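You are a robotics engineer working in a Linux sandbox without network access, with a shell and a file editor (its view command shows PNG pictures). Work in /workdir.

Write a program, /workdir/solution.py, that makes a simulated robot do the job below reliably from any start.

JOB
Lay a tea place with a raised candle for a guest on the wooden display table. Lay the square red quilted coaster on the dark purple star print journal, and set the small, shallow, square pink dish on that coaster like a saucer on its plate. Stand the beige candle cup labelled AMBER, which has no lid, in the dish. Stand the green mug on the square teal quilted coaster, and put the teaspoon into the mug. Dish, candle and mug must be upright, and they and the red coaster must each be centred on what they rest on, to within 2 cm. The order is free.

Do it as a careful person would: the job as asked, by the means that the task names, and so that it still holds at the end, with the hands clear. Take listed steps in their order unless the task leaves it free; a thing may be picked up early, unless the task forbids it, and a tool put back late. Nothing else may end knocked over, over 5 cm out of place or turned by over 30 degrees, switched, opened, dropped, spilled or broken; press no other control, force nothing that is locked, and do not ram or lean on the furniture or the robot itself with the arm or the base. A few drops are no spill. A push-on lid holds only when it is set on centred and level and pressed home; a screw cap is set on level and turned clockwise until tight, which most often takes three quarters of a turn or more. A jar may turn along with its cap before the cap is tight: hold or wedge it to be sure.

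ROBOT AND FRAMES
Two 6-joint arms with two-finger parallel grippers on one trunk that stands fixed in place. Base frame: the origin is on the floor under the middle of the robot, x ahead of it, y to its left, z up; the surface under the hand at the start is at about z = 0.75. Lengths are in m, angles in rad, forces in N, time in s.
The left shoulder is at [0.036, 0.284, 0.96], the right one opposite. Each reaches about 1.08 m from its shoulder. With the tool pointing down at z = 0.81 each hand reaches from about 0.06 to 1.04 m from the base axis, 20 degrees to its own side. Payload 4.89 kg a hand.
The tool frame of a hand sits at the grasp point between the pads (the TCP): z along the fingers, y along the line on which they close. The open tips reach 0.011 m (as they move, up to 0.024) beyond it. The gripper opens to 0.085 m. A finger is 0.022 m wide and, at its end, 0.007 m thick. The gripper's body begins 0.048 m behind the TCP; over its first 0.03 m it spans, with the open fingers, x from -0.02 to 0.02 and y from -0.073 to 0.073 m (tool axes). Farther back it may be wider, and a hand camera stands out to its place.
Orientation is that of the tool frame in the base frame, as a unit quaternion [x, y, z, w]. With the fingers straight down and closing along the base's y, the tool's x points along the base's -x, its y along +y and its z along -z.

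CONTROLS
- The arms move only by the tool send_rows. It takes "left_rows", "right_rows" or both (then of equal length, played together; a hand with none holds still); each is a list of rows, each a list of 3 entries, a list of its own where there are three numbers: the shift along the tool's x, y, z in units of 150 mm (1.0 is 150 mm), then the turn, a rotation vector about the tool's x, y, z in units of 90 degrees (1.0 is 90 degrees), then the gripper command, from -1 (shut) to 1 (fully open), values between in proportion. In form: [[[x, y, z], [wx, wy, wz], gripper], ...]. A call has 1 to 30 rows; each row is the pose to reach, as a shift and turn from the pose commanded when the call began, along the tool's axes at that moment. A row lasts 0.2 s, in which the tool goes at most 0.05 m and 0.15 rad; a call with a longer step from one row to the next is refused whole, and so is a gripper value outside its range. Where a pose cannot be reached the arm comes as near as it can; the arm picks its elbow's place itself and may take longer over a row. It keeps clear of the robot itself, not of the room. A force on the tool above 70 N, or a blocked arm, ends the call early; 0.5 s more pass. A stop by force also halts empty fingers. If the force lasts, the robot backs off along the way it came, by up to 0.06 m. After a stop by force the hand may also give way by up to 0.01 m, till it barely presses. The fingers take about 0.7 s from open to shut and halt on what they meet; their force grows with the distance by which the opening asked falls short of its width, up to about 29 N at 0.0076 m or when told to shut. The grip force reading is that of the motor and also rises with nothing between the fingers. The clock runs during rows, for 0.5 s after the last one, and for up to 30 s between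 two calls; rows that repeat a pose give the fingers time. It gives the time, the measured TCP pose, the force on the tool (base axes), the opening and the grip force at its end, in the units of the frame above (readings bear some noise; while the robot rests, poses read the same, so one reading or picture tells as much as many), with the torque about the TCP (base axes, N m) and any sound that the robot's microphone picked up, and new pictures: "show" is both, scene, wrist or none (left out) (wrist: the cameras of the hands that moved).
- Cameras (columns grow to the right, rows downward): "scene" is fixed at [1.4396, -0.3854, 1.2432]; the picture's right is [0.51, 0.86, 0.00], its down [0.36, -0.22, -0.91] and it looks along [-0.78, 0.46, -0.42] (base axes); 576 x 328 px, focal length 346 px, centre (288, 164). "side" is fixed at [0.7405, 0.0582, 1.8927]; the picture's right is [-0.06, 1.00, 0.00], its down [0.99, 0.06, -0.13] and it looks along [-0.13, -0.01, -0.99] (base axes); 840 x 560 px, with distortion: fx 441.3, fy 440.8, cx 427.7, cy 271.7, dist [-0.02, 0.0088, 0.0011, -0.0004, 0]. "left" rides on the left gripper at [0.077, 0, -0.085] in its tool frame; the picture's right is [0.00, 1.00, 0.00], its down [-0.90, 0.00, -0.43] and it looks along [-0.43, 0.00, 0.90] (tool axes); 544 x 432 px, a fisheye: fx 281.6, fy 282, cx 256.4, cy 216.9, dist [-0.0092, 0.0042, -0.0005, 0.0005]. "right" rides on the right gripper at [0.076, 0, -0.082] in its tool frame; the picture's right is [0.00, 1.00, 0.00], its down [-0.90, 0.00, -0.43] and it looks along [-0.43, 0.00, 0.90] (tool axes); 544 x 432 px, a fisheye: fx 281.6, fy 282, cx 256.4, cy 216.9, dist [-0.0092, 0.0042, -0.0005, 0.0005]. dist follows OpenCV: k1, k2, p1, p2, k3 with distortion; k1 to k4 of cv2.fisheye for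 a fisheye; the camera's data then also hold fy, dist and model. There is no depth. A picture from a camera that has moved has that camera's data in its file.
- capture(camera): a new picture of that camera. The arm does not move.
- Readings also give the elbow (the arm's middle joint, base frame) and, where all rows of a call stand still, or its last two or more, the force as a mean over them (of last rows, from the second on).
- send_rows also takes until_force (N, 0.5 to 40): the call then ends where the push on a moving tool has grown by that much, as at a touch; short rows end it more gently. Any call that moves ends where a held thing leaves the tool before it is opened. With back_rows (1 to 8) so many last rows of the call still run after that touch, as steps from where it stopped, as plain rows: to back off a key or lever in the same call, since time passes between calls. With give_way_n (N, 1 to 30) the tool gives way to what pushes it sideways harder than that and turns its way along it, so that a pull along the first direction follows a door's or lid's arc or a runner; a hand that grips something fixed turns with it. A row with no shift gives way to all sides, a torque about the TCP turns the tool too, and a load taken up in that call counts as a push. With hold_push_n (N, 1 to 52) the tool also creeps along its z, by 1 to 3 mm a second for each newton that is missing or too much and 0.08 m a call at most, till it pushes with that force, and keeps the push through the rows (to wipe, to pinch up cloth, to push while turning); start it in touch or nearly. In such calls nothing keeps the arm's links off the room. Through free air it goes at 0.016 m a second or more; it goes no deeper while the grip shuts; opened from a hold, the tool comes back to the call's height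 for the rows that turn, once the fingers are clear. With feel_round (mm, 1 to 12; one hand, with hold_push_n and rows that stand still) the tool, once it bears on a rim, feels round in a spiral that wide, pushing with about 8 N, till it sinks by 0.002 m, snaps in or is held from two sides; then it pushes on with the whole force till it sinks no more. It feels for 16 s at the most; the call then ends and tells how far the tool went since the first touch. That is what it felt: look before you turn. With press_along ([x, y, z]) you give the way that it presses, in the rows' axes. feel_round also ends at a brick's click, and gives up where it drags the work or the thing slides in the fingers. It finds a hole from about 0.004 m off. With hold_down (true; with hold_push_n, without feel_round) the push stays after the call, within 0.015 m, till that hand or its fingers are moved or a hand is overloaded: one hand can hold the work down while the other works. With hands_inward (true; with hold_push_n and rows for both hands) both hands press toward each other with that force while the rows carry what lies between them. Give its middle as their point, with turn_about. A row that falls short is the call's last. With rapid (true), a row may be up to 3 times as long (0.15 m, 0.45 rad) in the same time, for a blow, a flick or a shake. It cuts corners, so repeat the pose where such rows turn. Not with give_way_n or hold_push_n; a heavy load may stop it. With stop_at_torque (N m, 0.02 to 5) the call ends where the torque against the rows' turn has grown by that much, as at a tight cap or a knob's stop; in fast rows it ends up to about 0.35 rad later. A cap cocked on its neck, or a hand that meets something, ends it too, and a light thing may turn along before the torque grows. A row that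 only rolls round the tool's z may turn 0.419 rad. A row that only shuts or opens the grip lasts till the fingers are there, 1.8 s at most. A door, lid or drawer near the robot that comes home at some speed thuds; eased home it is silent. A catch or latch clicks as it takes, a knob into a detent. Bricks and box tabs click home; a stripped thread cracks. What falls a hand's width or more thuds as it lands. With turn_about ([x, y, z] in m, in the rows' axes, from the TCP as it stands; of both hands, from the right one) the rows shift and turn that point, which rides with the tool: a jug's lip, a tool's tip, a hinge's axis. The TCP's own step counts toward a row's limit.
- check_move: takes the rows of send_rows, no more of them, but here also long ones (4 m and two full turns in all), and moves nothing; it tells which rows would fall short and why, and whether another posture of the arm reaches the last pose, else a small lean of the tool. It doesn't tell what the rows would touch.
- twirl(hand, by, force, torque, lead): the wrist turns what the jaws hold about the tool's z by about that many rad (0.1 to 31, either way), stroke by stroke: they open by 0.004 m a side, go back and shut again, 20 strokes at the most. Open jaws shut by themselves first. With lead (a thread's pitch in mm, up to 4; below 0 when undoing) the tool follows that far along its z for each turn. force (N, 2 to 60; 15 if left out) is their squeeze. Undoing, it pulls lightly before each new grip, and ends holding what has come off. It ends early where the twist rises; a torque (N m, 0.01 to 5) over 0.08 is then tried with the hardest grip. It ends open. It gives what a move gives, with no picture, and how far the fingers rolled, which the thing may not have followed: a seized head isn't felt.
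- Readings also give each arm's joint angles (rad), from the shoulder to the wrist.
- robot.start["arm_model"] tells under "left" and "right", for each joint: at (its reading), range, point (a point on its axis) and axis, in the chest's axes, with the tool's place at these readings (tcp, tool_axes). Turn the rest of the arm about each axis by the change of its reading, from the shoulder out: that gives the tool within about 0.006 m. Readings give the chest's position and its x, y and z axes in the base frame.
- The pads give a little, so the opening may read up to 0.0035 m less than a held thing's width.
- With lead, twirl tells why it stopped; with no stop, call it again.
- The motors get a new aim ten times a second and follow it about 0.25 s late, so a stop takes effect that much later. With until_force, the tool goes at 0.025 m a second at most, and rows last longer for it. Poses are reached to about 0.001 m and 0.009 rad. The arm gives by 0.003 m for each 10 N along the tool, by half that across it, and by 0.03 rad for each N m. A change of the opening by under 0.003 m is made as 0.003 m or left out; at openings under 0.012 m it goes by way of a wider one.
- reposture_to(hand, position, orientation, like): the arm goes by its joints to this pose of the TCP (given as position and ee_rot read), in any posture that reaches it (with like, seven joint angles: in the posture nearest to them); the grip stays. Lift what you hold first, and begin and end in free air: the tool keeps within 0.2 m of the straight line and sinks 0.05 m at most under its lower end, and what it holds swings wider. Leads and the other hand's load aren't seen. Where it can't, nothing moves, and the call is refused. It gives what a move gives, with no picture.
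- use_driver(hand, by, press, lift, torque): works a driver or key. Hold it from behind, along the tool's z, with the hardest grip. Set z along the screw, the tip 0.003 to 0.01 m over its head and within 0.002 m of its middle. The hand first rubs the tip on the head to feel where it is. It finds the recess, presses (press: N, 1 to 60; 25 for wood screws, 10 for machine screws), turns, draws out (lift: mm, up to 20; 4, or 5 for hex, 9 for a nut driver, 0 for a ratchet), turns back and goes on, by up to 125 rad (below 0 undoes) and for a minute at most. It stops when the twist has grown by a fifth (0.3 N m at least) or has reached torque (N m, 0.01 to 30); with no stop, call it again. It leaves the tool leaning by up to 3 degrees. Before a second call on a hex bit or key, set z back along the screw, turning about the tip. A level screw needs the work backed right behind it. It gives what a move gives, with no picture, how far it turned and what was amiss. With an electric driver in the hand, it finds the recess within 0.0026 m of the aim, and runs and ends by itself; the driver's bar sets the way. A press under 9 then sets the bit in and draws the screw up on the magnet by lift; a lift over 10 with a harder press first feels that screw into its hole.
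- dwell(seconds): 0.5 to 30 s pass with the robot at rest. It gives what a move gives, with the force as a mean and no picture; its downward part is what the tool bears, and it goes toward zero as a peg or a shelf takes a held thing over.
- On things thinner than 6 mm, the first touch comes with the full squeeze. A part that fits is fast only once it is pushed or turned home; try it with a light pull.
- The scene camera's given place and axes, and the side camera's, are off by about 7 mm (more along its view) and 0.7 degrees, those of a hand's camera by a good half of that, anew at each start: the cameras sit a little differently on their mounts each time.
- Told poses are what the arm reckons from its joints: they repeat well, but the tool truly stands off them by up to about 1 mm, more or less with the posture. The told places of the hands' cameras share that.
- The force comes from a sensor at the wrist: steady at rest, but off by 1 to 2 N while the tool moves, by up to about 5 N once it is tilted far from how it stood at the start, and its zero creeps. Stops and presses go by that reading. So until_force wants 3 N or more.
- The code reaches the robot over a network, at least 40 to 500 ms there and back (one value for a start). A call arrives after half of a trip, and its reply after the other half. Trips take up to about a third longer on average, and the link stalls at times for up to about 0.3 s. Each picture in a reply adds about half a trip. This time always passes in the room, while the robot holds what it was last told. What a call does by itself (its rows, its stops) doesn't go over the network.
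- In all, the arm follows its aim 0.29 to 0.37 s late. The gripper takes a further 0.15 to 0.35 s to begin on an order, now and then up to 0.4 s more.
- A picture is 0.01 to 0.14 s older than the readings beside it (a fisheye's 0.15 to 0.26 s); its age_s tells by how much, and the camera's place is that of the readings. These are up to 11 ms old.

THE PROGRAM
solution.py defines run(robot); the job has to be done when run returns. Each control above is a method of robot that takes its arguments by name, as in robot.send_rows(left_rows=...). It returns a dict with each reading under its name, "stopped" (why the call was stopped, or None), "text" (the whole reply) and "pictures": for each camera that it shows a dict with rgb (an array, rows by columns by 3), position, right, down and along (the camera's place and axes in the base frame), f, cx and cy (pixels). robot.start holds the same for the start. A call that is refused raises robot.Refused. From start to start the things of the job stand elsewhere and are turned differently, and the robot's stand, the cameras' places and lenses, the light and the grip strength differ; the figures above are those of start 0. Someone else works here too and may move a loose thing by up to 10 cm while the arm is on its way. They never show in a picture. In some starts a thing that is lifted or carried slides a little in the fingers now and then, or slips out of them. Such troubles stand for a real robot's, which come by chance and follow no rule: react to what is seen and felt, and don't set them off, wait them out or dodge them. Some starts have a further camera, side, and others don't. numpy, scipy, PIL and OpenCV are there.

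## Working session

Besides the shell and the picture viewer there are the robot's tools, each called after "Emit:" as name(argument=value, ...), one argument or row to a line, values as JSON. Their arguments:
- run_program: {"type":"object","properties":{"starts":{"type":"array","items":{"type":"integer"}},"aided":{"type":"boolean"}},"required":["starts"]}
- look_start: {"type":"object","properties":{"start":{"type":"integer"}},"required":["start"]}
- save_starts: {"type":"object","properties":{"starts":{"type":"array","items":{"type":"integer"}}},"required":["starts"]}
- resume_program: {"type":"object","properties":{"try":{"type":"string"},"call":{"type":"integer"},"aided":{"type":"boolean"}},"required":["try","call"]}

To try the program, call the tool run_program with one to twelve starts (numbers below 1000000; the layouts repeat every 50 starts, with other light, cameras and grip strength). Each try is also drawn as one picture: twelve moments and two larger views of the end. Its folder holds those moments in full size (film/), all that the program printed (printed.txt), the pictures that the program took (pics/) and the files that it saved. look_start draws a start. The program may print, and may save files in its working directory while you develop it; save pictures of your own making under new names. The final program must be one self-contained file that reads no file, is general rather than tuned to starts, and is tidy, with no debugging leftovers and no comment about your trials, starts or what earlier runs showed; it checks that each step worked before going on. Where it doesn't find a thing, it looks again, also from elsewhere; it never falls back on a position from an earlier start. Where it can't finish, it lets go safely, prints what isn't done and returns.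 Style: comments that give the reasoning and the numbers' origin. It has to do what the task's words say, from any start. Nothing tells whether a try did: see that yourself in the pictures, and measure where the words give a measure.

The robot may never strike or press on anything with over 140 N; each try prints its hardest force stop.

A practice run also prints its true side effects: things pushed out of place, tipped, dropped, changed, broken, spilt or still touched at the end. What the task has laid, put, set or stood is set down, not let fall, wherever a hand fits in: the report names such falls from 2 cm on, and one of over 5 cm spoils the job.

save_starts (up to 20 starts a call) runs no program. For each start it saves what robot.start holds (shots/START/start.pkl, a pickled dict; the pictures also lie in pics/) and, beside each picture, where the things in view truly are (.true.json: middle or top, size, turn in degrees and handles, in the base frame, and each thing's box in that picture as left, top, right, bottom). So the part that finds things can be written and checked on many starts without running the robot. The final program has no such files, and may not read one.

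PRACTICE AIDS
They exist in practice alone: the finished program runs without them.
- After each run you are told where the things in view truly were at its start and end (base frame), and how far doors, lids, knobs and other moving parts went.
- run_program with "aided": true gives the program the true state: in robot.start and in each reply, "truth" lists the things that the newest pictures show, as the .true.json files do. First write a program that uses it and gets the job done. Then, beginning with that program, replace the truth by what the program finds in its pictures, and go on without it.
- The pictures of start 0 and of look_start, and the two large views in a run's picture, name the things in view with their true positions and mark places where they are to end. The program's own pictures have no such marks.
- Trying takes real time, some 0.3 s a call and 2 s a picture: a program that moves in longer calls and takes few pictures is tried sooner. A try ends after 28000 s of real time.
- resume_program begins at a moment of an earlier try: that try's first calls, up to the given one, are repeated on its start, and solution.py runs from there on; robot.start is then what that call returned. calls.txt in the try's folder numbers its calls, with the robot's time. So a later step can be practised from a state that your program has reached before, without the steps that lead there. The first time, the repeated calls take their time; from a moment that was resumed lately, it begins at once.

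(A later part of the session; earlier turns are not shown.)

```bash
cd /workdir; cat src/c_things.py src/cc_find.py
```

```text
# ---------------------------------------------------------------- the things of the job

class Shape(namedtuple("Shape", "label half height corner top side rim", defaults=[0.0])):
    """An upright prism with rounded corners; its frame is at the middle of its foot.

    top and side are its colours, rim the breadth of a rim that is brighter than the inside.
    """

    @property
    def round(self):
        return self.corner == self.half[0]

    @property
    def vessel(self):
        return self.height > 0.02

    @property
    def period(self):
        """The least turn after which its outline is the same."""
        return 1e-6 if self.round else np.pi / 2 if self.half[0] == self.half[1] else np.pi

    def plan_distance(self, local):
        """How far points in its frame lie outside its outline, seen from above."""
        flat = np.abs(local[..., :2]) - (np.array(self.half) - self.corner)
        return np.linalg.norm(np.maximum(flat, 0), axis=-1) + np.minimum(flat.max(-1), 0) - self.corner

    def distance(self, frame, points):
        local = (points - frame[:3, 3]) @ frame[:3, :3]
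        flat, high = self.plan_distance(local), np.abs(local[..., 2] - self.height / 2) - self.height / 2
        return np.hypot(np.maximum(flat, 0), np.maximum(high, 0)) + np.minimum(np.maximum(flat, high), 0)

    def outline(self, count, height=0.0):
        """Points spread round the outline at this height, and the outward directions there."""
        if self.round:
            normals = heading(np.arange(count) * 2 * np.pi / count)
            return normals * self.corner + height * UP, normals
        side, share = grid(range(4), np.linspace(-1, 1, count // 4))
        normals = np.round(heading(side * np.pi / 2))
        half = np.array([*self.half, 0.0])
        points = normals * half + np.cross(UP, normals) * (half - self.corner) * share[:, None]
        return points + height * UP, normals

    def skin(self):
        """Points that stand for the thing when it is carried: its two outlines and its foot."""
        foot = self.outline(24)[0]
        return np.concatenate([foot, foot[::3] / 2, foot[::2] + self.height * UP])

    def edges(self, eye):
        """Its edges as seen from an eye in its frame: (kind, points, ways along them, ways out)."""
        top, out = self.outline(64, self.height)
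        along = np.cross(UP, out)
        wall = self.height * (unit(eye - top) * out).sum(-1)  # how broad the wall under each point appears
        # Cloth edges and the feet of vessels are rounded, and show 1 to 2 mm inside the outline.
        foot = top - self.height * UP - (0.001 + 0.014 * self.height) * out
        top = top - (0.0 if self.vessel else 0.0012) * out
        kinds = [("top", top, wall <= 0), ("side", foot, wall > 0)]
        if self.vessel:  # where rim and foot appear close together, only the rim is looked for
            kinds = [("top", top, wall <= 0.002), ("rim", top, wall > 0.002), ("side", foot, wall > 0.007)]
        found = [(kind, points[some], along[some], out[some]) for kind, points, some in kinds]
        if self.rim:
            found.append(("rim", top - self.rim * out, along, -out))
        if self.round and np.hypot(*eye[:2]) > 1.1 * self.corner:
            side, share = grid((-1, 1), np.linspace(0.1, 0.9, 10))
            out = heading(math.atan2(eye[1], eye[0]) + side * math.acos(self.corner / np.hypot(*eye[:2])))
            found.append(("side", out * (self.corner - 0.0005) + share[:, None] * self.height * UP, 0 * out + UP, out))
        return found


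class Spoon(Shape):
    """Its x runs along a handle that narrows from 9 to 5 mm, and over an oval bowl."""

    period = 2 * np.pi

    def half_width(self, x):
        bowl = 0.0145 * np.sqrt(np.maximum(1 - ((x - 0.047) / 0.023) ** 2, 0))
        return np.maximum(bowl, np.interp(x, (-0.07, 0.025, 0.05), (0.0047, 0.0025, 0.0)))

    def plan_distance(self, local):
        return np.maximum(np.abs(local[..., 1]) - self.half_width(local[..., 0]), np.abs(local[..., 0]) - self.half[0])

    def edges(self, eye):
        side, x = grid((-1, 1), np.concatenate([np.linspace(-0.064, 0.018, 16), np.linspace(0.028, 0.068, 10)]))
        slope = (self.half_width(x + 0.001) - self.half_width(x - 0.001)) / 0.002
        points = np.append(np.stack([x, side * self.half_width(x), 0 * x], -1), [(-0.07, y, 0) for y in (-0.002, 0, 0.002)], 0)
        normals = np.append(unit(np.stack([-slope, side, 0 * x], -1)), [(-1, 0, 0)] * 3, 0)
        return [("top", points + 0.007 * UP, np.cross(UP, normals), normals)]


# Sizes in m, measured on the things themselves.
SHAPES = {
    "journal": Shape("journal", (0.065, 0.09), 0.016, 0.004, "purple", "book"),
    "teal": Shape("teal coaster", (0.07, 0.07), 0.005, 0.008, "teal", "teal"),
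    "red": Shape("red coaster", (0.07, 0.07), 0.005, 0.008, "red", "red"),
    "dish": Shape("pink dish", (0.04, 0.04), 0.022, 0.005, "pink", "pink", 0.003),
    "mug": Shape("mug", (0.039, 0.039), 0.095, 0.039, "glaze", "green"),
    "candle": Shape("candle", (0.034, 0.034), 0.088, 0.034, "beige", "beige", 0.003),
    "spoon": Spoon("teaspoon", (0.07, 0.012), 0.012, 0.006, "steel", "steel"),
}
HANDLE = Shape("mug's handle", (0.02, 0.007), 0.088, 0.004, "green", "green")
HANDLE_AT = pose((0.057, 0, 0))  # the handle in the mug's frame
SUPPORT = {"red": "journal", "mug": "teal", "dish": "red", "candle": "dish", "spoon": "mug"}
# How high over a support's foot a thing rests: the dish and the mug are hollow.
SEAT = {"journal": 0.016, "teal": 0.005, "red": 0.005, "dish": 0.004, "mug": 0.005}


def solids(things, skip=()):
    """The shapes and frames of these things; the mug's handle goes where the mug goes."""
    found = [(SHAPES[name], frame) for name, frame in things.items() if name not in skip]
    if "mug" in things and "handle" not in skip:
        found.append((HANDLE, things["mug"] @ HANDLE_AT))
    return found


def apart(a, b):
    return np.linalg.norm(a[..., :2, 3] - b[..., :2, 3], axis=-1)


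def moved_by(name, a, b):
    return np.linalg.norm(apply(a - b, SHAPES[name].skin()), axis=-1).max()


def leans(frame):
    return abs(frame[2, 0]) > 0.5


def spoon_in(mug, yaw, pitch):
    """The spoon's frames with its bowl on one side of the mug's floor, sloping by pitch degrees."""
    tip = mug @ pose(axes=yaw_turn(yaw)) @ pose((0.014, 0, SEAT["mug"]), turn((0, math.radians(pitch), 0)))
    return tip @ pose((-0.07, 0, -0.006))


def settled(name, frame, things):
    """The frame in which a thing at this place rests on the table and on what lies under it."""
    shape = SHAPES[name]
    frame = levelled(frame, TABLE_Z)
    x, y = grid(*[np.linspace(-half, half, 21) for half in shape.half])
    foot = np.stack([x, y, 0 * x], -1)
    foot = apply(frame, foot[shape.plan_distance(foot) < 0.001])
    ground = np.zeros(len(foot))
    for other in itertools.takewhile(lambda other: other not in (name, "mug"), SHAPES):  # the low things
        if other in things:
            local = apply(inverse(things[other]), foot)
            inside = other == "dish" and apart(frame, things[other]) < 0.006
            level = (SEAT[other] if inside else SHAPES[other].height) - local[:, 2]
            # A few mm of overlap are taken for an error of sight.
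            ground = np.maximum(ground, level * (SHAPES[other].plan_distance(local) < -0.004))
    if ground.any():  # the plane over that ground that is lowest under the thing's middle
        terms = np.column_stack([foot[:, :2] - frame[:2, 3], np.ones(len(foot))])
        slope_x, slope_y, height = optimize.linprog((0, 0, 1), -terms, -ground, bounds=[(-0.5, 0.5)] * 3).x
        frame = pose(frame[:3, 3] + height * UP, turn((slope_y, -slope_x, 0)) @ frame[:3, :3])
    return frame


# ---------------------------------------------------------------- finding them in pictures

# match: the share of the visible edge that the pictures bear out; shown: how much of the edge is
# visible, 1 for each picture that has all of it; blur: how unsure they leave the place, in m.
Fit = namedtuple("Fit", "frame match shown blur")
FAIR_MATCH, SURE_MATCH = 0.45, 0.6  # things in plain view match by 0.6 to 0.9, look-alikes by up to 0.5


def in_sight(view, points, others):
    """Which points lie in the valid part of the picture, with none of these solids before them."""
    free = view.at(points, view.valid)[1]
    line = points[:, None] + unit(view.frame[:3, 3] - points)[:, None] * np.geomspace(0.003, 0.14, 12)[:, None]
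    for shape, frame in others:
        if np.linalg.norm(frame[:3, 3] - points[0]) < 0.35:
            free &= shape.distance(frame, line).min(-1) > 0.001
    return free


def edge_offsets(view, shape, frame, others, reach):
    """Look across each visible bit of a thing's edges for where the picture has that edge.

    Returns the edges' points and outward directions, the offsets found, their strengths from 0
    to 1, the size of a pixel there, how far each is trusted and its share of the whole; or None.
    """
    eye = view.frame[:3, 3]
    edges = shape.edges((eye - frame[:3, 3]) @ frame[:3, :3])
    kind = np.array([edge[0] for edge in edges for _ in edge[1]])
    points, along, out = [np.concatenate([edge[k] for edge in edges]) @ frame[:3, :3].T for k in (1, 2, 3)]
    points = points + frame[:3, 3]
    across = unit(np.cross(along, points - eye))
    across *= np.sign((across * out).sum(-1))[:, None]
    pixel = np.linalg.norm(points - eye, axis=-1) / view.focal[0]
    free = in_sight(view, points, others)
    if free.sum() < 3:
        return None
    trust = np.where(kind == "side", 0.3, 1.0)  # shadows and the table's glow blur the lower edges
    share, trust = trust[free] / trust.sum(), trust[free]
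    points, across, kind, pixel = points[free], across[free], kind[free, None], pixel[free]
    step, places = np.maximum(pixel, reach / 6), np.arange(-14, 15)
    spots = view.project(points[:, None] + across[:, None] * (step[:, None] * places)[..., None])
    colours, valid = view.sample(spots)
    top, side = [view.sample(spots, view.like(colour))[0] for colour in (shape.top, shape.side)]

    def fall(values, inner=1.0, outer=1.0):
        return ndimage.correlate1d(values, np.r_[np.full(3, inner), 0, np.full(3, -outer)] / 3, axis=1)

    # At the silhouette the thing's colour ends. A rim is lit, so it also shows as a step into
    # shade: against the vessel's own wall, or against a floor of much the same colour.
    ends = fall(np.where(kind == "side", side, top)) * (kind != "rim")
    if shape.vessel:
        shade = np.minimum(2.5 * fall(np.log(colours.mean(-1) + 8)), fall(top, outer=0))
        ends = np.maximum(ends, shade * (kind != "side"))
    ends = np.clip(ends, 0, 1) * ndimage.minimum_filter1d(valid, 3, axis=1)
    # That is blurred by a pixel or two; the steepest change of colour there is the edge.
    steep = np.linalg.norm(np.gradient(colours, axis=1), axis=-1) * np.sqrt(ends)
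    near = np.exp(-0.5 * (places / np.maximum(reach / step, 1.5)[:, None]) ** 2)
    best = 1 + np.argmax((steep * near)[:, 1:-1], 1)
    before, peak, after = np.take_along_axis(steep, best[:, None] + (-1, 0, 1), 1).T
    between_pixels = np.clip((after - before) / np.maximum(4 * peak - 2 * before - 2 * after, 1e-6), -0.5, 0.5)
    strength = np.minimum(2 * np.take_along_axis(ends, best[:, None], 1)[:, 0], 1)
    return points, across, (places[best] + between_pixels) * step, strength, pixel, trust, share


def fit(name, frame, views, things, within=0.012):
    """Shift and turn a thing, by about so much at most, until its edges lie on those in the pictures."""
    shape, others = SHAPES[name], solids(things, (name,))
    # What the pictures leave open stays as it was, so x, y and the turn are tied to the first frame.
    tie = np.diag((within ** 2 / 0.007 * np.array([1, 1, 15])) ** -2)
    frame, gone = settled(name, frame, things), np.zeros(3)
    for reach in np.maximum(within * 0.6 ** np.arange(4 + round(within / 0.004)), 0.001):
        found = [edge_offsets(view, shape, frame, others, reach) for view in views]
        if not any(found):
            return Fit(frame, 0.0, 0.0, np.inf)
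        points, across, offset, strength, pixel, trust, share = map(np.concatenate, zip(*filter(None, found)))
        effect = np.column_stack([across[:, :2], np.cross(points - frame[:3, 3], across)[:, 2]])
        weight, change = trust / (2 * pixel) ** 2, np.zeros(3)
        for _ in range(3):  # edges that disagree with the rest count less and less
            agreed = weight * strength / (1 + ((offset - effect @ change) / (reach / 2 + pixel)) ** 2) ** 2
            change = np.linalg.solve(effect.T * agreed @ effect + tie, effect.T * agreed @ offset - tie @ gone)
        gone += change
        frame = settled(name, pose(frame[:3, 3] + (*change[:2], 0), yaw_turn(change[2]) @ frame[:3, :3]), things)
    if name == "red":  # where it lies askew on an edge, the hands take it as if it lay flat below
        frame = levelled(frame, apply(frame, shape.skin())[:, 2].min())
    match = np.average(strength * (np.abs(offset) < 0.002 + 0.3 * pixel), weights=trust / pixel)
    spread = np.linalg.inv(effect.T * weight @ effect + np.diag(np.array([0.02, 0.02, 0.3]) ** -2))
    return Fit(frame, match, share.sum(), math.sqrt(np.linalg.eigvalsh(spread[:2, :2])[-1]))


def slid_by(name, frame, view):
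    """How far a vessel has slid down in the fingers from this frame.

    So near the camera it lies in the hand's shade and before any background, so what counts is
    the contrast across its edges, whatever the colours. It may also be a little off sideways.
    """
    down, ahead, aside = grid(np.arange(-2, 31), np.arange(-2, 3), (-1, 0, 1))
    across = view.tool[:3, 1]
    shifts = 0.001 * (np.outer(ahead, np.cross(across, UP)) + np.outer(aside, across) - np.outer(down, UP))
    edges = SHAPES[name].edges((view.frame[:3, 3] - frame[:3, 3]) @ frame[:3, :3])
    points, along = [np.concatenate([edge[k] for edge in edges]) for k in (1, 2)]
    step = view.project(apply(frame, points + 0.001 * along)) - view.project(apply(frame, points))
    normal, spots = unit(step)[:, ::-1] * (1, -1), view.project(apply(frame, points) + shifts[:, None])
    shades = cv2.GaussianBlur(np.log(view.rgb + 8), (0, 0), 1.0)
    (outer, valid), (inner, _) = [view.sample(spots + side * normal, shades) for side in (1, -1)]
    contrast = ((outer - inner) ** 2).sum(-1)
    match = (valid * contrast / (contrast + 0.01)).sum(-1) / np.maximum(valid.sum(-1), 1)
    return 0.001 * down[np.argmax(match - 0.03 * (down > 2) - 0.002 * ahead ** 2)]  # in doubt it has not slid


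def candidates(name, views, low, high):
    """The few frames in an area in which a thing's outline best encloses its colour."""
    shape, patch = SHAPES[name], Patch(low, high, 0.002 if name == "spoon" else 0.004)
    heights = np.array([0.15, 0.5] if shape.round else [0.6]) * shape.height
    total, count = np.zeros(patch.shape, np.float32), np.full(patch.shape, 0.3, np.float32)
    for view in views:
        # Laid flat at any height within the thing, every picture has its colour at its place.
        laid = [view.from_above(patch, TABLE_Z + height, view.like(shape.side if shape.round else shape.top)) for height in heights]
        weight = laid[0][1] / ((patch.points(TABLE_Z) - view.frame[:3, 3]) ** 2).sum(-1)
        total += weight * np.mean([like for like, _ in laid], 0)
        count += weight
    colour = total / count
    span = math.ceil((math.hypot(*shape.half) + 0.012) / patch.cell)
    spots = Patch([-span * patch.cell] * 2, [span * patch.cell] * 2, patch.cell).points(0.0)
    yaws, scores = np.arange(0, shape.period, math.radians(5)), []
    for yaw in yaws:
        outside = shape.plan_distance(spots @ yaw_turn(yaw))
        body, ring = outside < 0, (outside > 0.003) & (outside < 0.012)
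        scores.append(cv2.filter2D(colour, -1, np.float32(body / body.sum() - ring / ring.sum()), borderType=cv2.BORDER_CONSTANT))
    score, turned = np.max(scores, 0), np.argmax(scores, 0)
    peaks = np.argwhere((score == ndimage.maximum_filter(score, round(0.04 / patch.cell))) & (score > 0.08))
    peaks = sorted(peaks, key=lambda peak: -score[tuple(peak)])[:5]
    return [pose((*patch.place(peak), TABLE_Z), yaw_turn(yaws[turned[tuple(peak)]])) for peak in peaks]


def facing_handle(frame, views):
    """The mug's frame turned so that its x points to the handle, the only green beside the mug."""
    bow = np.radians(np.linspace(-60, 60, 7))
    bow = np.stack([0.042 + 0.03 * np.cos(bow), 0 * bow, 0.05 + 0.032 * np.sin(bow)], -1)
    frames = frame @ pose(axes=yaw_turn(np.radians(np.arange(0, 360, 3.0))))
    points, score = apply(frames, bow).reshape(-1, 3), 0.0
    for view in views:
        sight = points[:, None] + unit(points - view.frame[:3, 3])[:, None] * np.linspace(-0.1, 0.1, 21)[:, None]
        green, valid = view.at(points, view.like("green"))
        clear = valid & (SHAPES["mug"].distance(frame, sight).min(-1) > 0.002)
        score += clear * (green - 0.3) / ((points - view.frame[:3, 3]) ** 2).sum(-1)
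    return frames[np.argmax(ndimage.gaussian_filter1d(score.reshape(len(frames), -1).sum(-1), 2, mode="wrap"))]


def leaning_spoon(mug, views):
    """The fit of a spoon that leans in the mug: its handle is a stripe across the plain inside."""
    frames = spoon_in(mug, np.radians(np.arange(0, 360, 2.0)), 62)  # the slope at which it meets the rim
    points = apply(frames, np.array([(x, 0, 0.007) for x in np.linspace(-0.062, 0.03, 16)]))
    mouth = mug[:3, 3] + SHAPES["mug"].height * UP
    stripe, seen = np.zeros(len(frames)), np.zeros(len(frames))
    for view in views:
        eye = view.frame[:3, 3]
        if np.linalg.norm(eye - mouth) > 0.4 or unit(eye - mouth)[2] < 0.8:
            continue  # too far, or too slanting to look into the mug
        sight = unit(eye - points)
        inside = np.linalg.norm(points + sight * (mouth[2] - points[..., 2:]) / sight[..., 2:] - mouth, axis=-1) < 0.029
        across = unit(np.cross(frames[:, None, :3, 0], sight))
        spots = points[..., None, :] + across[..., None, :] * np.arange(-0.009, 0.01, 0.0015)[:, None]
        colours, valid = view.at(spots.reshape(-1, 3), np.log(view.rgb + 8))
        colours = colours.reshape(spots.shape)
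        # The handle is 5 to 9 mm wide: it differs from both spots 6 mm aside, which are alike.
        left, middle, right = colours[..., :5, :], colours[..., 4:9, :], colours[..., 8:, :]
        contrast = np.abs(middle - (left + right) / 2).mean(-1) - np.abs(left - right).mean(-1) / 2
        visible = inside & valid.reshape(spots.shape[:-1]).all(-1)
        stripe += (visible * np.clip(contrast.max(-1) / 0.15, 0, 1)).sum(-1)
        seen += visible.sum(-1)
    match = (stripe / np.maximum(seen, 7)) ** 2  # the best of so many lines always shows a little
    if seen.min() < 4:
        return Fit(frames[0], 0.0, 0.0, np.inf)
    return Fit(frames[np.argmax(match)], match.max(), 1.0, 0.001)


def search(name, views, things, low=AREA_LOW, high=AREA_HIGH):
    """The fits of a thing anywhere in an area, the best one first."""
    fits = [fit(name, frame, views, things) for frame in candidates(name, views, low, high)]
    if name == "spoon" and "mug" in things:
        fits.append(leaning_spoon(things["mug"], views))
    return sorted(fits, key=lambda found: -found.match)


def refind(name, frame, views, things):
    """The fit of a thing where it was; or, if that is clearly better, where it has been moved to."""
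    if name == "spoon" and leans(frame):
        stay = leaning_spoon(things.get("mug", frame), views)
    else:
        stay = fit(name, frame, views, things, within=0.003)
    if stay.match > 0.75 or stay.blur > 0.006:
        return stay
    reach = 0.1 + max(SHAPES[name].half)  # someone may have moved it by 0.1 m
    others = [fit(name, frame, views, things)] + search(name, views, things, frame[:2, 3] - reach, frame[:2, 3] + reach)
    # A part of an outline fits in many places, so the less is shown, the clearer its lead must be.
    better = [found for found in others if found.shown > 0.4 and found.blur < 0.003
              and found.match > max(SURE_MATCH, stay.match + (0.15 if found.shown > 0.8 else 0.3))]
    if not better:
        return stay
    best = max(better, key=lambda found: found.match)
    turned = yaw_of(best.frame) - yaw_of(frame)
    return best._replace(frame=best.frame @ pose(axes=yaw_turn(wrap(turned, SHAPES[name].period) - turned)))
```

```bash
cd /workdir; cat src/d_world.py src/f_plan.py
```

```text
# ---------------------------------------------------------------- what is in the way

def clutter_points(pairs):
    """Surface points above the table (x, y, z, area seen), without those that other views refute."""
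    clouds, ranges = [], []
    for a, b in pairs:
        points = stereo_points(a, b)
        distance = np.linalg.norm(points - a.frame[:3, 3], axis=-1)
        column, row = np.clip(np.round(a.project(points)), 0, np.array(a.valid.shape[::-1]) - 1).astype(int).T
        image = np.full(a.valid.shape, np.inf, np.float32)
        np.minimum.at(image, (row, column), distance)
        image = cv2.erode(image, np.ones((3, 3)))
        ranges.append(np.where(np.isfinite(image), image, 0).astype(np.float32))
        # Stereo's error grows with the square of the distance: about 1 cm at 0.6 m.
        keep = ((points[:, 2] > TABLE_Z + 0.008 + 0.05 * distance ** 2) & (distance < 0.8)
                & (points[:, :2] > AREA_LOW).all(-1) & (points[:, :2] < AREA_HIGH).all(-1))
        clouds.append(np.column_stack([points, 2 * (np.minimum(distance, 0.5) / a.focal[0]) ** 2])[keep][::2])
    cloud = np.concatenate(clouds)
    points, backed, refuted = cloud[:, :3], np.zeros(len(cloud)), np.zeros(len(cloud))
    for (a, b), image in zip(pairs, ranges):
        distance = np.linalg.norm(points - a.frame[:3, 3], axis=-1)
        seen, valid = a.at(points, image, cv2.INTER_NEAREST)
        slack = 0.008 + 0.07 * distance ** 2
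        backed += valid & (np.abs(seen - distance) < slack)
        refuted += 0.6 * (valid & (seen > distance + 2 * slack))
        for view in (a, b):  # bare wood behind a point shows that nothing is there
            wood, valid = view.at(points, cv2.erode(view.like("wood"), np.ones((3, 3))))
            refuted += 0.6 * (valid & (wood > 0.6))
    return cloud[backed > refuted]


class World:
    """The job's things as shapes, all else as a map of distances, and the robot itself."""

    CELL, HEIGHT = 0.005, 0.42

    def __init__(self, arms):
        self.arms, self.things, self.cloud, self.clutter = arms, {}, None, None
        self.top = None  # a stretch of the table top that is known to bear things
        self.patch = Patch(AREA_LOW, AREA_HIGH, self.CELL)

    def map_clutter(self, cloud):
        """Turn surface points into a map of distances. Whatever lies under a surface is solid."""
        for shape, frame in solids(self.things):
            local = apply(inverse(frame), cloud[:, :3])
            hovering = (shape.plan_distance(local) < 0.006) & (local[:, 2] < shape.height + 0.05)
            cloud = cloud[(shape.distance(frame, cloud[:, :3]) > 0.016) & ~hovering]
        self.cloud, levels = cloud, np.arange(0, self.HEIGHT, self.CELL)
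        index = np.round((cloud[:, :3] - (*self.patch.low, TABLE_Z)) / self.CELL).astype(int)
        area = np.zeros(self.patch.shape + levels.shape, np.float32)
        np.add.at(area, tuple(np.minimum(index, np.array(area.shape) - 1).T), cloud[:, 3] / self.CELL ** 2)
        # A true surface fills its cells about once over; stray points are thin or lie beside it.
        near = ndimage.gaussian_filter(area, 0.6)
        solid = (ndimage.uniform_filter(area, 3) > 0.1) & (near > 0.4 * ndimage.maximum_filter(near, 5))
        heights = (solid * levels).max(-1)
        heights = np.maximum(heights, ndimage.grey_closing(heights, 3))
        spots = ndimage.label(ndimage.binary_dilation(heights > 0))[0]
        heights[(np.bincount(spots.ravel())[spots] < 24) & (heights < 0.2)] = 0  # lone specks are noise
        heights[heights > 0.25] = self.HEIGHT  # thin handles and levers may stand on what is tall
        solid = (levels <= heights[..., None]) & (heights[..., None] > 0)
        self.clutter = np.float32(ndimage.distance_transform_edt(~solid) * self.CELL) if solid.any() else None

    def room(self, points, skip=()):
        """Each point's distance to the clutter and to the job's things, up to 0.15 m."""
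        room = np.full(points.shape[:-1], 0.15)
        if self.clutter is not None:
            index = (points.reshape(-1, 3) - (*self.patch.low, TABLE_Z)).T / self.CELL
            mapped = ndimage.map_coordinates(self.clutter, index, order=1, mode="nearest").reshape(room.shape)
            room = np.minimum(room, mapped)
        for shape, frame in solids(self.things, skip):
            near = ((points - frame[:3, 3]) ** 2).sum(-1) < 0.22 ** 2
            room[near] = np.minimum(room[near], shape.distance(frame, points[near]))
        return room

    def over_top(self, frames):
        return self.top.find_simplex(frames[..., :2, 3]) >= 0

    def robot_balls(self, hand, tools, opening):
        """The hand's and then the links' balls (..., n, 4) at these poses, and the reach to spare."""
        joints, spare = self.arms[hand].solve(tools)
        links, link_radii = self.arms[hand].link_balls(joints)
        own = hand_balls(opening)
        middles = np.concatenate([apply(tools, own[:, :3]), links], -2)
        radii = np.broadcast_to(np.concatenate([own[:, 3], link_radii]), middles.shape[:-1])
        return np.concatenate([middles, radii[..., None]], -1), spare

    def clearance(self, hand, tools, opening, other, touching=(), skip=()):
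        """The least gap, in m, between an arm and anything else, for a stack of tool poses.

        other holds the other arm's balls. The fingers may come close to the table and to the
        things named in touching; things in skip are left out. A pose out of reach gives -1.
        """
        flat = tools.reshape(-1, 4, 4)
        result = np.full(len(flat), -1.0)
        reached = np.flatnonzero(self.arms[hand].solve(flat)[1] > 0)
        other = np.broadcast_to(other, tools.shape[:-2] + other.shape[-2:]).reshape((-1,) + other.shape[-2:])
        for some in np.array_split(reached, 1 + len(reached) // 1000):
            if len(some):
                result[some] = self._gaps(hand, flat[some], opening, other[some], touching, skip)
        return result.reshape(tools.shape[:-2])

    def _gaps(self, hand, tools, opening, other, touching, skip):
        balls, spare = self.robot_balls(hand, tools, opening)
        middles, radii = balls[..., :3], balls[0, :, 3]
        finger = radii < 0.01
        room = np.minimum(self.room(middles, (*skip, *touching)), middles[..., 2] - TABLE_Z + 0.03 * finger)
        for name in touching:  # the hand is placed by this thing, so a gap to it is worth three of others
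            gap = SHAPES[name].distance(self.things[name], middles[:, ~finger]) - radii[~finger]
            room[:, ~finger] = np.minimum(room[:, ~finger], radii[~finger] + 3 * gap)
        # The robot's own crossbar ends at x = 0.17 m, z = 0.81 m; its mast stands at the origin.
        room = np.minimum(room, np.maximum(middles[..., 0] - 0.17, middles[..., 2] - 0.81))
        room = np.minimum(room, np.hypot(middles[..., 0], middles[..., 1]) - 0.05)
        gaps = np.minimum((room - radii).min(-1), spare + 0.01)
        # The robot keeps about a centimetre from itself of its own accord, so that is left free.
        in_hand = np.arange(len(radii)) < len(hand_balls(opening))
        long_links = balls[:, ~in_hand][:, :Arm.LONG_LINK_BALLS]
        return np.minimum.reduce([gaps, ball_gap(balls[:, ~finger], other[:, other[0, :, 3] > 0.01]) - 0.01,
                                  ball_gap(balls[:, in_hand & ~finger], long_links) - 0.01])


def ball_gap(a, b):
    """The least gap between two sets of balls, for each entry of a stack."""
    square = (a[..., :3] ** 2).sum(-1)[..., None] + (b[..., :3] ** 2).sum(-1)[..., None, :] \
        - 2 * a[..., :3] @ np.swapaxes(b[..., :3], -1, -2)
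    return (np.sqrt(np.maximum(square, 0)) - a[..., 3, None] - b[..., None, :, 3]).min((-1, -2))


# ---------------------------------------------------------------- choosing grips and ways

AMPLE, TOO_TIGHT = 0.025, -0.003  # gaps; the balls and the map's 5 mm cells are a little fatter than life
HOVER = 0.07  # empty hands come and go on a straight line from this far above, and look from there

# holds: for each hand a stack of tool poses in the thing's frame; opening: the jaws' on the way in
# and out; width: what lies between them; cost: for each pose, how much clearance it is worth less.
Grips = namedtuple("Grips", "holds opening width cost")
# The frames in which a thing may end, their costs, and the thing that they are on, if any.
Goals = namedtuple("Goals", "frames cost support")


@dataclass
class Plan:
    """One of the grips and one of the goals, and the least gap of the arms at either end."""

    name: str
    holds: dict
    opening: float
    width: float
    goal: np.ndarray
    support: str
    gap: float

    def tools(self, frames, lift=0.0):
        return {hand: withdrawn(frames @ hold, lift) for hand, hold in self.holds.items()}


def finger_drop(width, tilt):
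    """How far below the TCP the lowest corner of a leaning finger is; a pad is 22 mm wide."""
    return fingertip(width) * np.cos(tilt) + 0.011 * np.sin(tilt)


def grips_for(name):
    """The ways to hold a thing. Leaning hands and shallow grips reach farther, at a cost."""
    quarter = np.arange(4) * np.pi / 2
    if name == "red":
        # The coaster is stiff and wider than the jaws, so it is clamped between both hands: each
        # sets the sides of its two fingers against an edge, with its camera on the outside.
        holds = {hand: pose(-0.081 * heading(quarter + half) + (fingertip(0.03) + 0.001) * UP, tool_axes(quarter + half))
                 for hand, half in zip(HANDS, (0, np.pi))}
        return [Grips(holds, 0.03, 0.162, np.zeros(4))]  # its 0.14 m and half a finger on each side
    # Each way: the TCP ahead of the thing's middle, beside it and over its foot; opening; width; cost.
    if name == "spoon":
        # By the end of its handle, which is so flat that the corner of a leaning pad may miss it.
        azimuth, tilt, flip = grid([0], np.radians([-10, 0, 10, 20]), (0, 1))
        ways = [(-0.055, 0, finger_drop(0.008, np.abs(tilt)) + 0.001, 0.03, 0.008, 0.07 * np.abs(tilt))]
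    elif name == "dish":  # across it, with 2.5 mm of play a side, or by one wall
        azimuth, tilt, flip, back = grid(quarter, np.radians([0, 15, 30, 38, 44, 50, 55]), (0, 1), (0.008, 0.025))
        ways = [(-back * np.sin(tilt) ** 0.5, 0, finger_drop(0.08, tilt) + 0.003, OPEN, 0.08, 0.2 * back)]
        ways += [(-back * np.sin(tilt) ** 0.5, wall, finger_drop(0.004, tilt) + SEAT["dish"] + 0.003, 0.024, 0.004,
                  0.003 + 0.2 * back) for wall in (-0.038, 0.038)]
    else:  # round things across, near the top, where they hang steady and the palm is free
        azimuth, tilt, flip, back = grid(np.radians(np.arange(0, 360, 6)),
                                         np.radians([0, 15, 30, 40, 48, 55, 61, 67, 73]), (0, 1), (0, 0.009))
        ways = [(-back * np.sin(tilt), 0, SHAPES[name].height - 0.02 + 0.006 * np.sin(tilt), OPEN,
                 2 * SHAPES[name].corner, 0.5 * back)]
    found = []
    for ahead, aside, height, opening, width, cost in ways:
        place = np.reshape(ahead, (-1, 1)) * heading(azimuth) + aside * heading(azimuth + np.pi / 2) + height[:, None] * UP
        holds = pose(place, tool_axes(azimuth, tilt, flip))
        some = np.unique(holds.round(5) + 0.0, axis=0, return_index=True)[1]
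        found += [Grips({hand: holds[some]}, opening, width, (cost + 0.008 * tilt)[some]) for hand in HANDS]
    return found


def goals_for(name, things):
    """Where the job wants a thing."""
    support, yaw = SUPPORT[name], np.radians(np.arange(0, 360, 15.0))
    frames = things[support] @ pose(SEAT[support] * UP, yaw_turn(yaw))
    if name == "mug":  # its middle is 19 mm from its axis if the handle counts; this suits both
        frames = frames @ pose((-0.008, 0, 0))
    if name == "spoon":  # its handle stays just off the rim
        frames = spoon_in(things["mug"], yaw, 66)
    squared = name in ("red", "dish")  # these look right with their edges along those beneath
    return Goals(frames, 0.004 * squared * (np.abs(wrap(yaw, np.pi / 2)) > 0.01), support)


def with_parts(name):
    return (name, "handle") if name == "mug" else (name,)


def skin_of(name):
    handle = [apply(HANDLE_AT, HANDLE.skin()[::2])] if name == "mug" else []
    return np.concatenate([SHAPES[name].skin()] + handle)


def free_places(world, name, shun=()):
    """Bare spots of the table for a thing: near it, and away from the things named in shun."""
    here = levelled(world.things[name], TABLE_Z)
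    x, y = grid(*[np.linspace(-0.24, 0.24, 33)] * 2)
    frames = shifted(here, np.stack([x, y, 0 * x], -1))
    free = world.room(apply(frames, skin_of(name)), with_parts(name)).min(-1) > 0.008
    cost = 0.3 * np.hypot(x, y) + sum(np.maximum(0.24 - apart(frames, world.things[other]), 0) for other in shun)
    some = [k for k in np.argsort(cost) if free[k] and (world.over_top(frames[k]) or x[k] == y[k] == 0)][:60]
    return Goals(frames[some], cost[some], None)


def hold_clearance(world, frames, holds, opening, lift=0.0, **exceptions):
    """The least gap of the arms that hold a thing in these frames; an idle arm is parked."""
    tools = {hand: withdrawn(frames @ hold, lift) for hand, hold in holds.items()}
    return np.min([world.clearance(hand, tools[hand], opening, world.robot_balls(
        OTHER[hand], tools.get(OTHER[hand], PARK[OTHER[hand]]), opening)[0], **exceptions) for hand in holds], 0)


def hover_clearance(world, frames, holds, opening, **exceptions):
    """The same for the empty hands' whole way down to there."""
    return np.min([hold_clearance(world, frames, holds, opening, lift, **exceptions)
                   for lift in (0.0, HOVER / 2, HOVER)], 0)


def carry_route(world, plan, random):
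    """Frames for carrying a thing from above where it is to above its goal; or None.

    It stays low, so it has little way to fall if it slips out; but one held in the fingers has
    26 mm of air under it, so it still passes over things after sliding a little.
    """
    start, skin, skip = world.things[plan.name], skin_of(plan.name), with_parts(plan.name)
    under = tuple(filter(None, [plan.support]))
    share = np.linspace(0, 1, 25)
    straight = between(start, plan.goal, share)
    straight = shifted(straight, (TABLE_Z - apply(straight, skin)[..., 2].min(-1))[:, None] * UP)
    # Margins of 12 mm for the thing and 15 mm for the arms, or what there is at the ends.
    ends = np.array([start, plan.goal])
    beside = world.room(apply(ends, skin) + 0.03 * UP, skip + under).min(-1)
    margin = margins(straight, straight[[0, -1]], np.maximum(beside, 0), 0.012)
    wanted = margins(straight, straight[[0, -1]], hold_clearance(
        world, ends, plan.holds, plan.opening, skip=skip, touching=under), 0.015)
    air = 0.0 if plan.name == "red" else 0.014
    lifts = np.concatenate([np.arange(0.0125, 0.07, 0.0055), np.arange(0.07, 0.2, 0.015)])
    best, best_score = None, -np.inf
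    for bulge in [np.zeros((2, 3))] + list(random.normal(0, 1, (24, 2, 3)) * [[0.06, 0.06, 0], [0.03, 0.03, 0]]):
        frames = shifted(straight, np.sin(np.pi * share[:, None] * [1, 2]) @ bulge)
        free = world.room(apply(frames, skin) + lifts[:, None, None, None] * UP, skip).min(-1) > margin
        if not free[-1].all():
            continue
        need = air + ndimage.maximum_filter1d(lifts[np.argmax(free, 0)], 3)
        paths = shifted(frames, np.maximum(need, np.array([0.0, 0.04, 0.06, 0.1, 0.15])[:, None])[..., None] * UP)
        gaps = hold_clearance(world, paths, plan.holds, plan.opening, skip=skip, touching=under)
        slack, heights = np.minimum((gaps - wanted).min(-1), 0), paths[..., 2, 3] - straight[:, 2, 3]
        score = 6 * slack - heights.mean(-1) - 0.5 * heights.max(-1) - 0.07 * np.abs(bulge).sum()
        score[slack < 1.5 * TOO_TIGHT] = -np.inf
        if score.max() > best_score:
            best, best_score = paths[np.argmax(score)], score.max()
    return best


def next_stage(world, name, frames):
    """How many frames of a route to go before the next check.

    A vessel that slides down onto the table is dragged along unfelt, so its stage ends where it would
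    meet another thing, or after 4 cm. The clamp is kept to short stages, in which it stays level.
    """
    path = np.concatenate([world.things[name][None], frames])
    steps = steps_along(path, 0.05, 0.35) if name == "red" else steps_along(path, 0.14, 1.5)
    if SHAPES[name].vessel:
        foot = apply(path, skin_of(name)) * (1, 1, 0) + TABLE_Z * UP
        free = np.append(world.room(foot, with_parts(name)).min(-1)[:-1] > 0.003, False)
        steps /= np.clip(steps[np.argmin(free)], 0.3, 1.0)
    return max(1, int((steps[1:] <= 1).sum()))


def rate_goals(world, name, holds, opening, goals):
    """For holds (n, 1) and goals (m): the room there, and a cost that counts the joints' turning, too."""
    under = tuple(filter(None, [goals.support]))
    room = hover_clearance(world, goals.frames, holds, opening, touching=under, skip=with_parts(name))
    beside = world.room(apply(goals.frames, skin_of(name)) + 0.025 * UP, with_parts(name) + under).min(-1)
    turning = sum(np.abs(world.arms[hand].solve(goals.frames @ hold)[0]
                         - world.arms[hand].solve(world.things[name] @ hold)[0]).max(-1) for hand, hold in holds.items())
    return np.where(beside > 0.002, room, -1), goals.cost + 0.002 * turning + np.maximum(0.02 - beside, 0)


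def plan_move(world, name, goals, random, variety):
    """The grip and the goal with the most room at both ends and a clear way between; or None.

    Chance adds up to variety to the worth of a grip, so that one that failed is not the only one tried.
    """
    options = []
    for grips in grips_for(name) if len(goals.frames) else ():
        pick = hover_clearance(world, world.things[name], grips.holds, grips.opening, touching=(name,))
        worth = random.uniform(0, variety, len(pick)) - grips.cost
        some = [k for k in np.argsort(-np.minimum(pick, AMPLE) - worth)[:24] if pick[k] > TOO_TIGHT]
        if not some:
            continue
        holds = {hand: hold[some, None] for hand, hold in grips.holds.items()}
        place, cost = rate_goals(world, name, holds, grips.opening, goals)
        gap, wider = np.minimum(pick[some, None], place), np.maximum(pick[some, None], place)
        score = np.minimum(gap, AMPLE) + 0.1 * np.minimum(wider, AMPLE) + worth[some, None] - cost
        for k, goal in enumerate(np.argmax(np.where(gap > TOO_TIGHT, score, -np.inf), 1)):
            if gap[k, goal] > TOO_TIGHT:
                options.append((score[k, goal], Plan(name, {hand: hold[k, 0] for hand, hold in holds.items()}, grips.opening,
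                                                     grips.width, goals.frames[goal], goals.support, gap[k, goal])))
    for _, plan in sorted(options, key=lambda option: -option[0])[:8]:
        if carry_route(world, plan, random) is not None:
            return plan
    return None


def redirect(world, plan, goals):
    """Give the plan of a thing in hand the goal that suits its grip best."""
    if len(goals.frames):
        room, cost = rate_goals(world, plan.name, plan.holds, plan.opening, goals)
        best = np.argmax(np.where(room > TOO_TIGHT, np.minimum(room, AMPLE) - cost, -np.inf))
        if room[best] > TOO_TIGHT:
            plan.goal, plan.support = goals.frames[best], goals.support
            return
    raise Trouble("there is no room to set it down")


def plan_slide(world):
    """A short slide that gives the hands more room beside the red coaster; or None."""
    start, (grips,) = world.things["red"], grips_for("red")
    x, y = grid(*[np.arange(-12, 13) * 0.01] * 2)
    goals = shifted(start, np.stack([x, y, 0 * x], -1))
    edge = apply(between(start, goals, np.linspace(0, 1, 7)), SHAPES["red"].outline(40, 0.003)[0])
    on_journal = SHAPES["journal"].distance(world.things["journal"], edge[0, 0]).min() < -0.002
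    rim = world.room(edge, ("red", "journal") if on_journal else ("red",))
    # It must push nothing, and not go toward the table's edge at the robot's side.
    free = (rim.min((-1, -2)) >= min(rim[0, 0].min(), 0.01) - 0.002) & ((x >= 0) | world.over_top(goals))
    goals, effort = goals[free], 0.05 * np.hypot(x, y)[free]
    room = hover_clearance(world, goals[:, None], grips.holds, grips.opening, skip=("red",)).max(-1)
    best = np.argmax(np.minimum(room, 0.018) - effort)
    if effort[best] < 1e-6:
        return None
    # Both fingertips press on its top, well apart, so that it goes straight with them.
    holds = pose((fingertip(0.07) + SHAPES["red"].height) * UP, tool_axes(np.radians(np.arange(0, 360, 30.0))))
    way = between(start, goals[best], np.linspace(0, 1, 5))[:, None]
    gaps = {hand: hover_clearance(world, way, {hand: holds}, 0.07, skip=("red", "journal")).min(0) for hand in HANDS}
    hand = max(HANDS, key=lambda h: gaps[h].max())
    if gaps[hand].max() < 0:
        return None
    return Plan("red", {hand: holds[np.argmax(gaps[hand])]}, 0.07, 0.07, goals[best], None, room[best])
```

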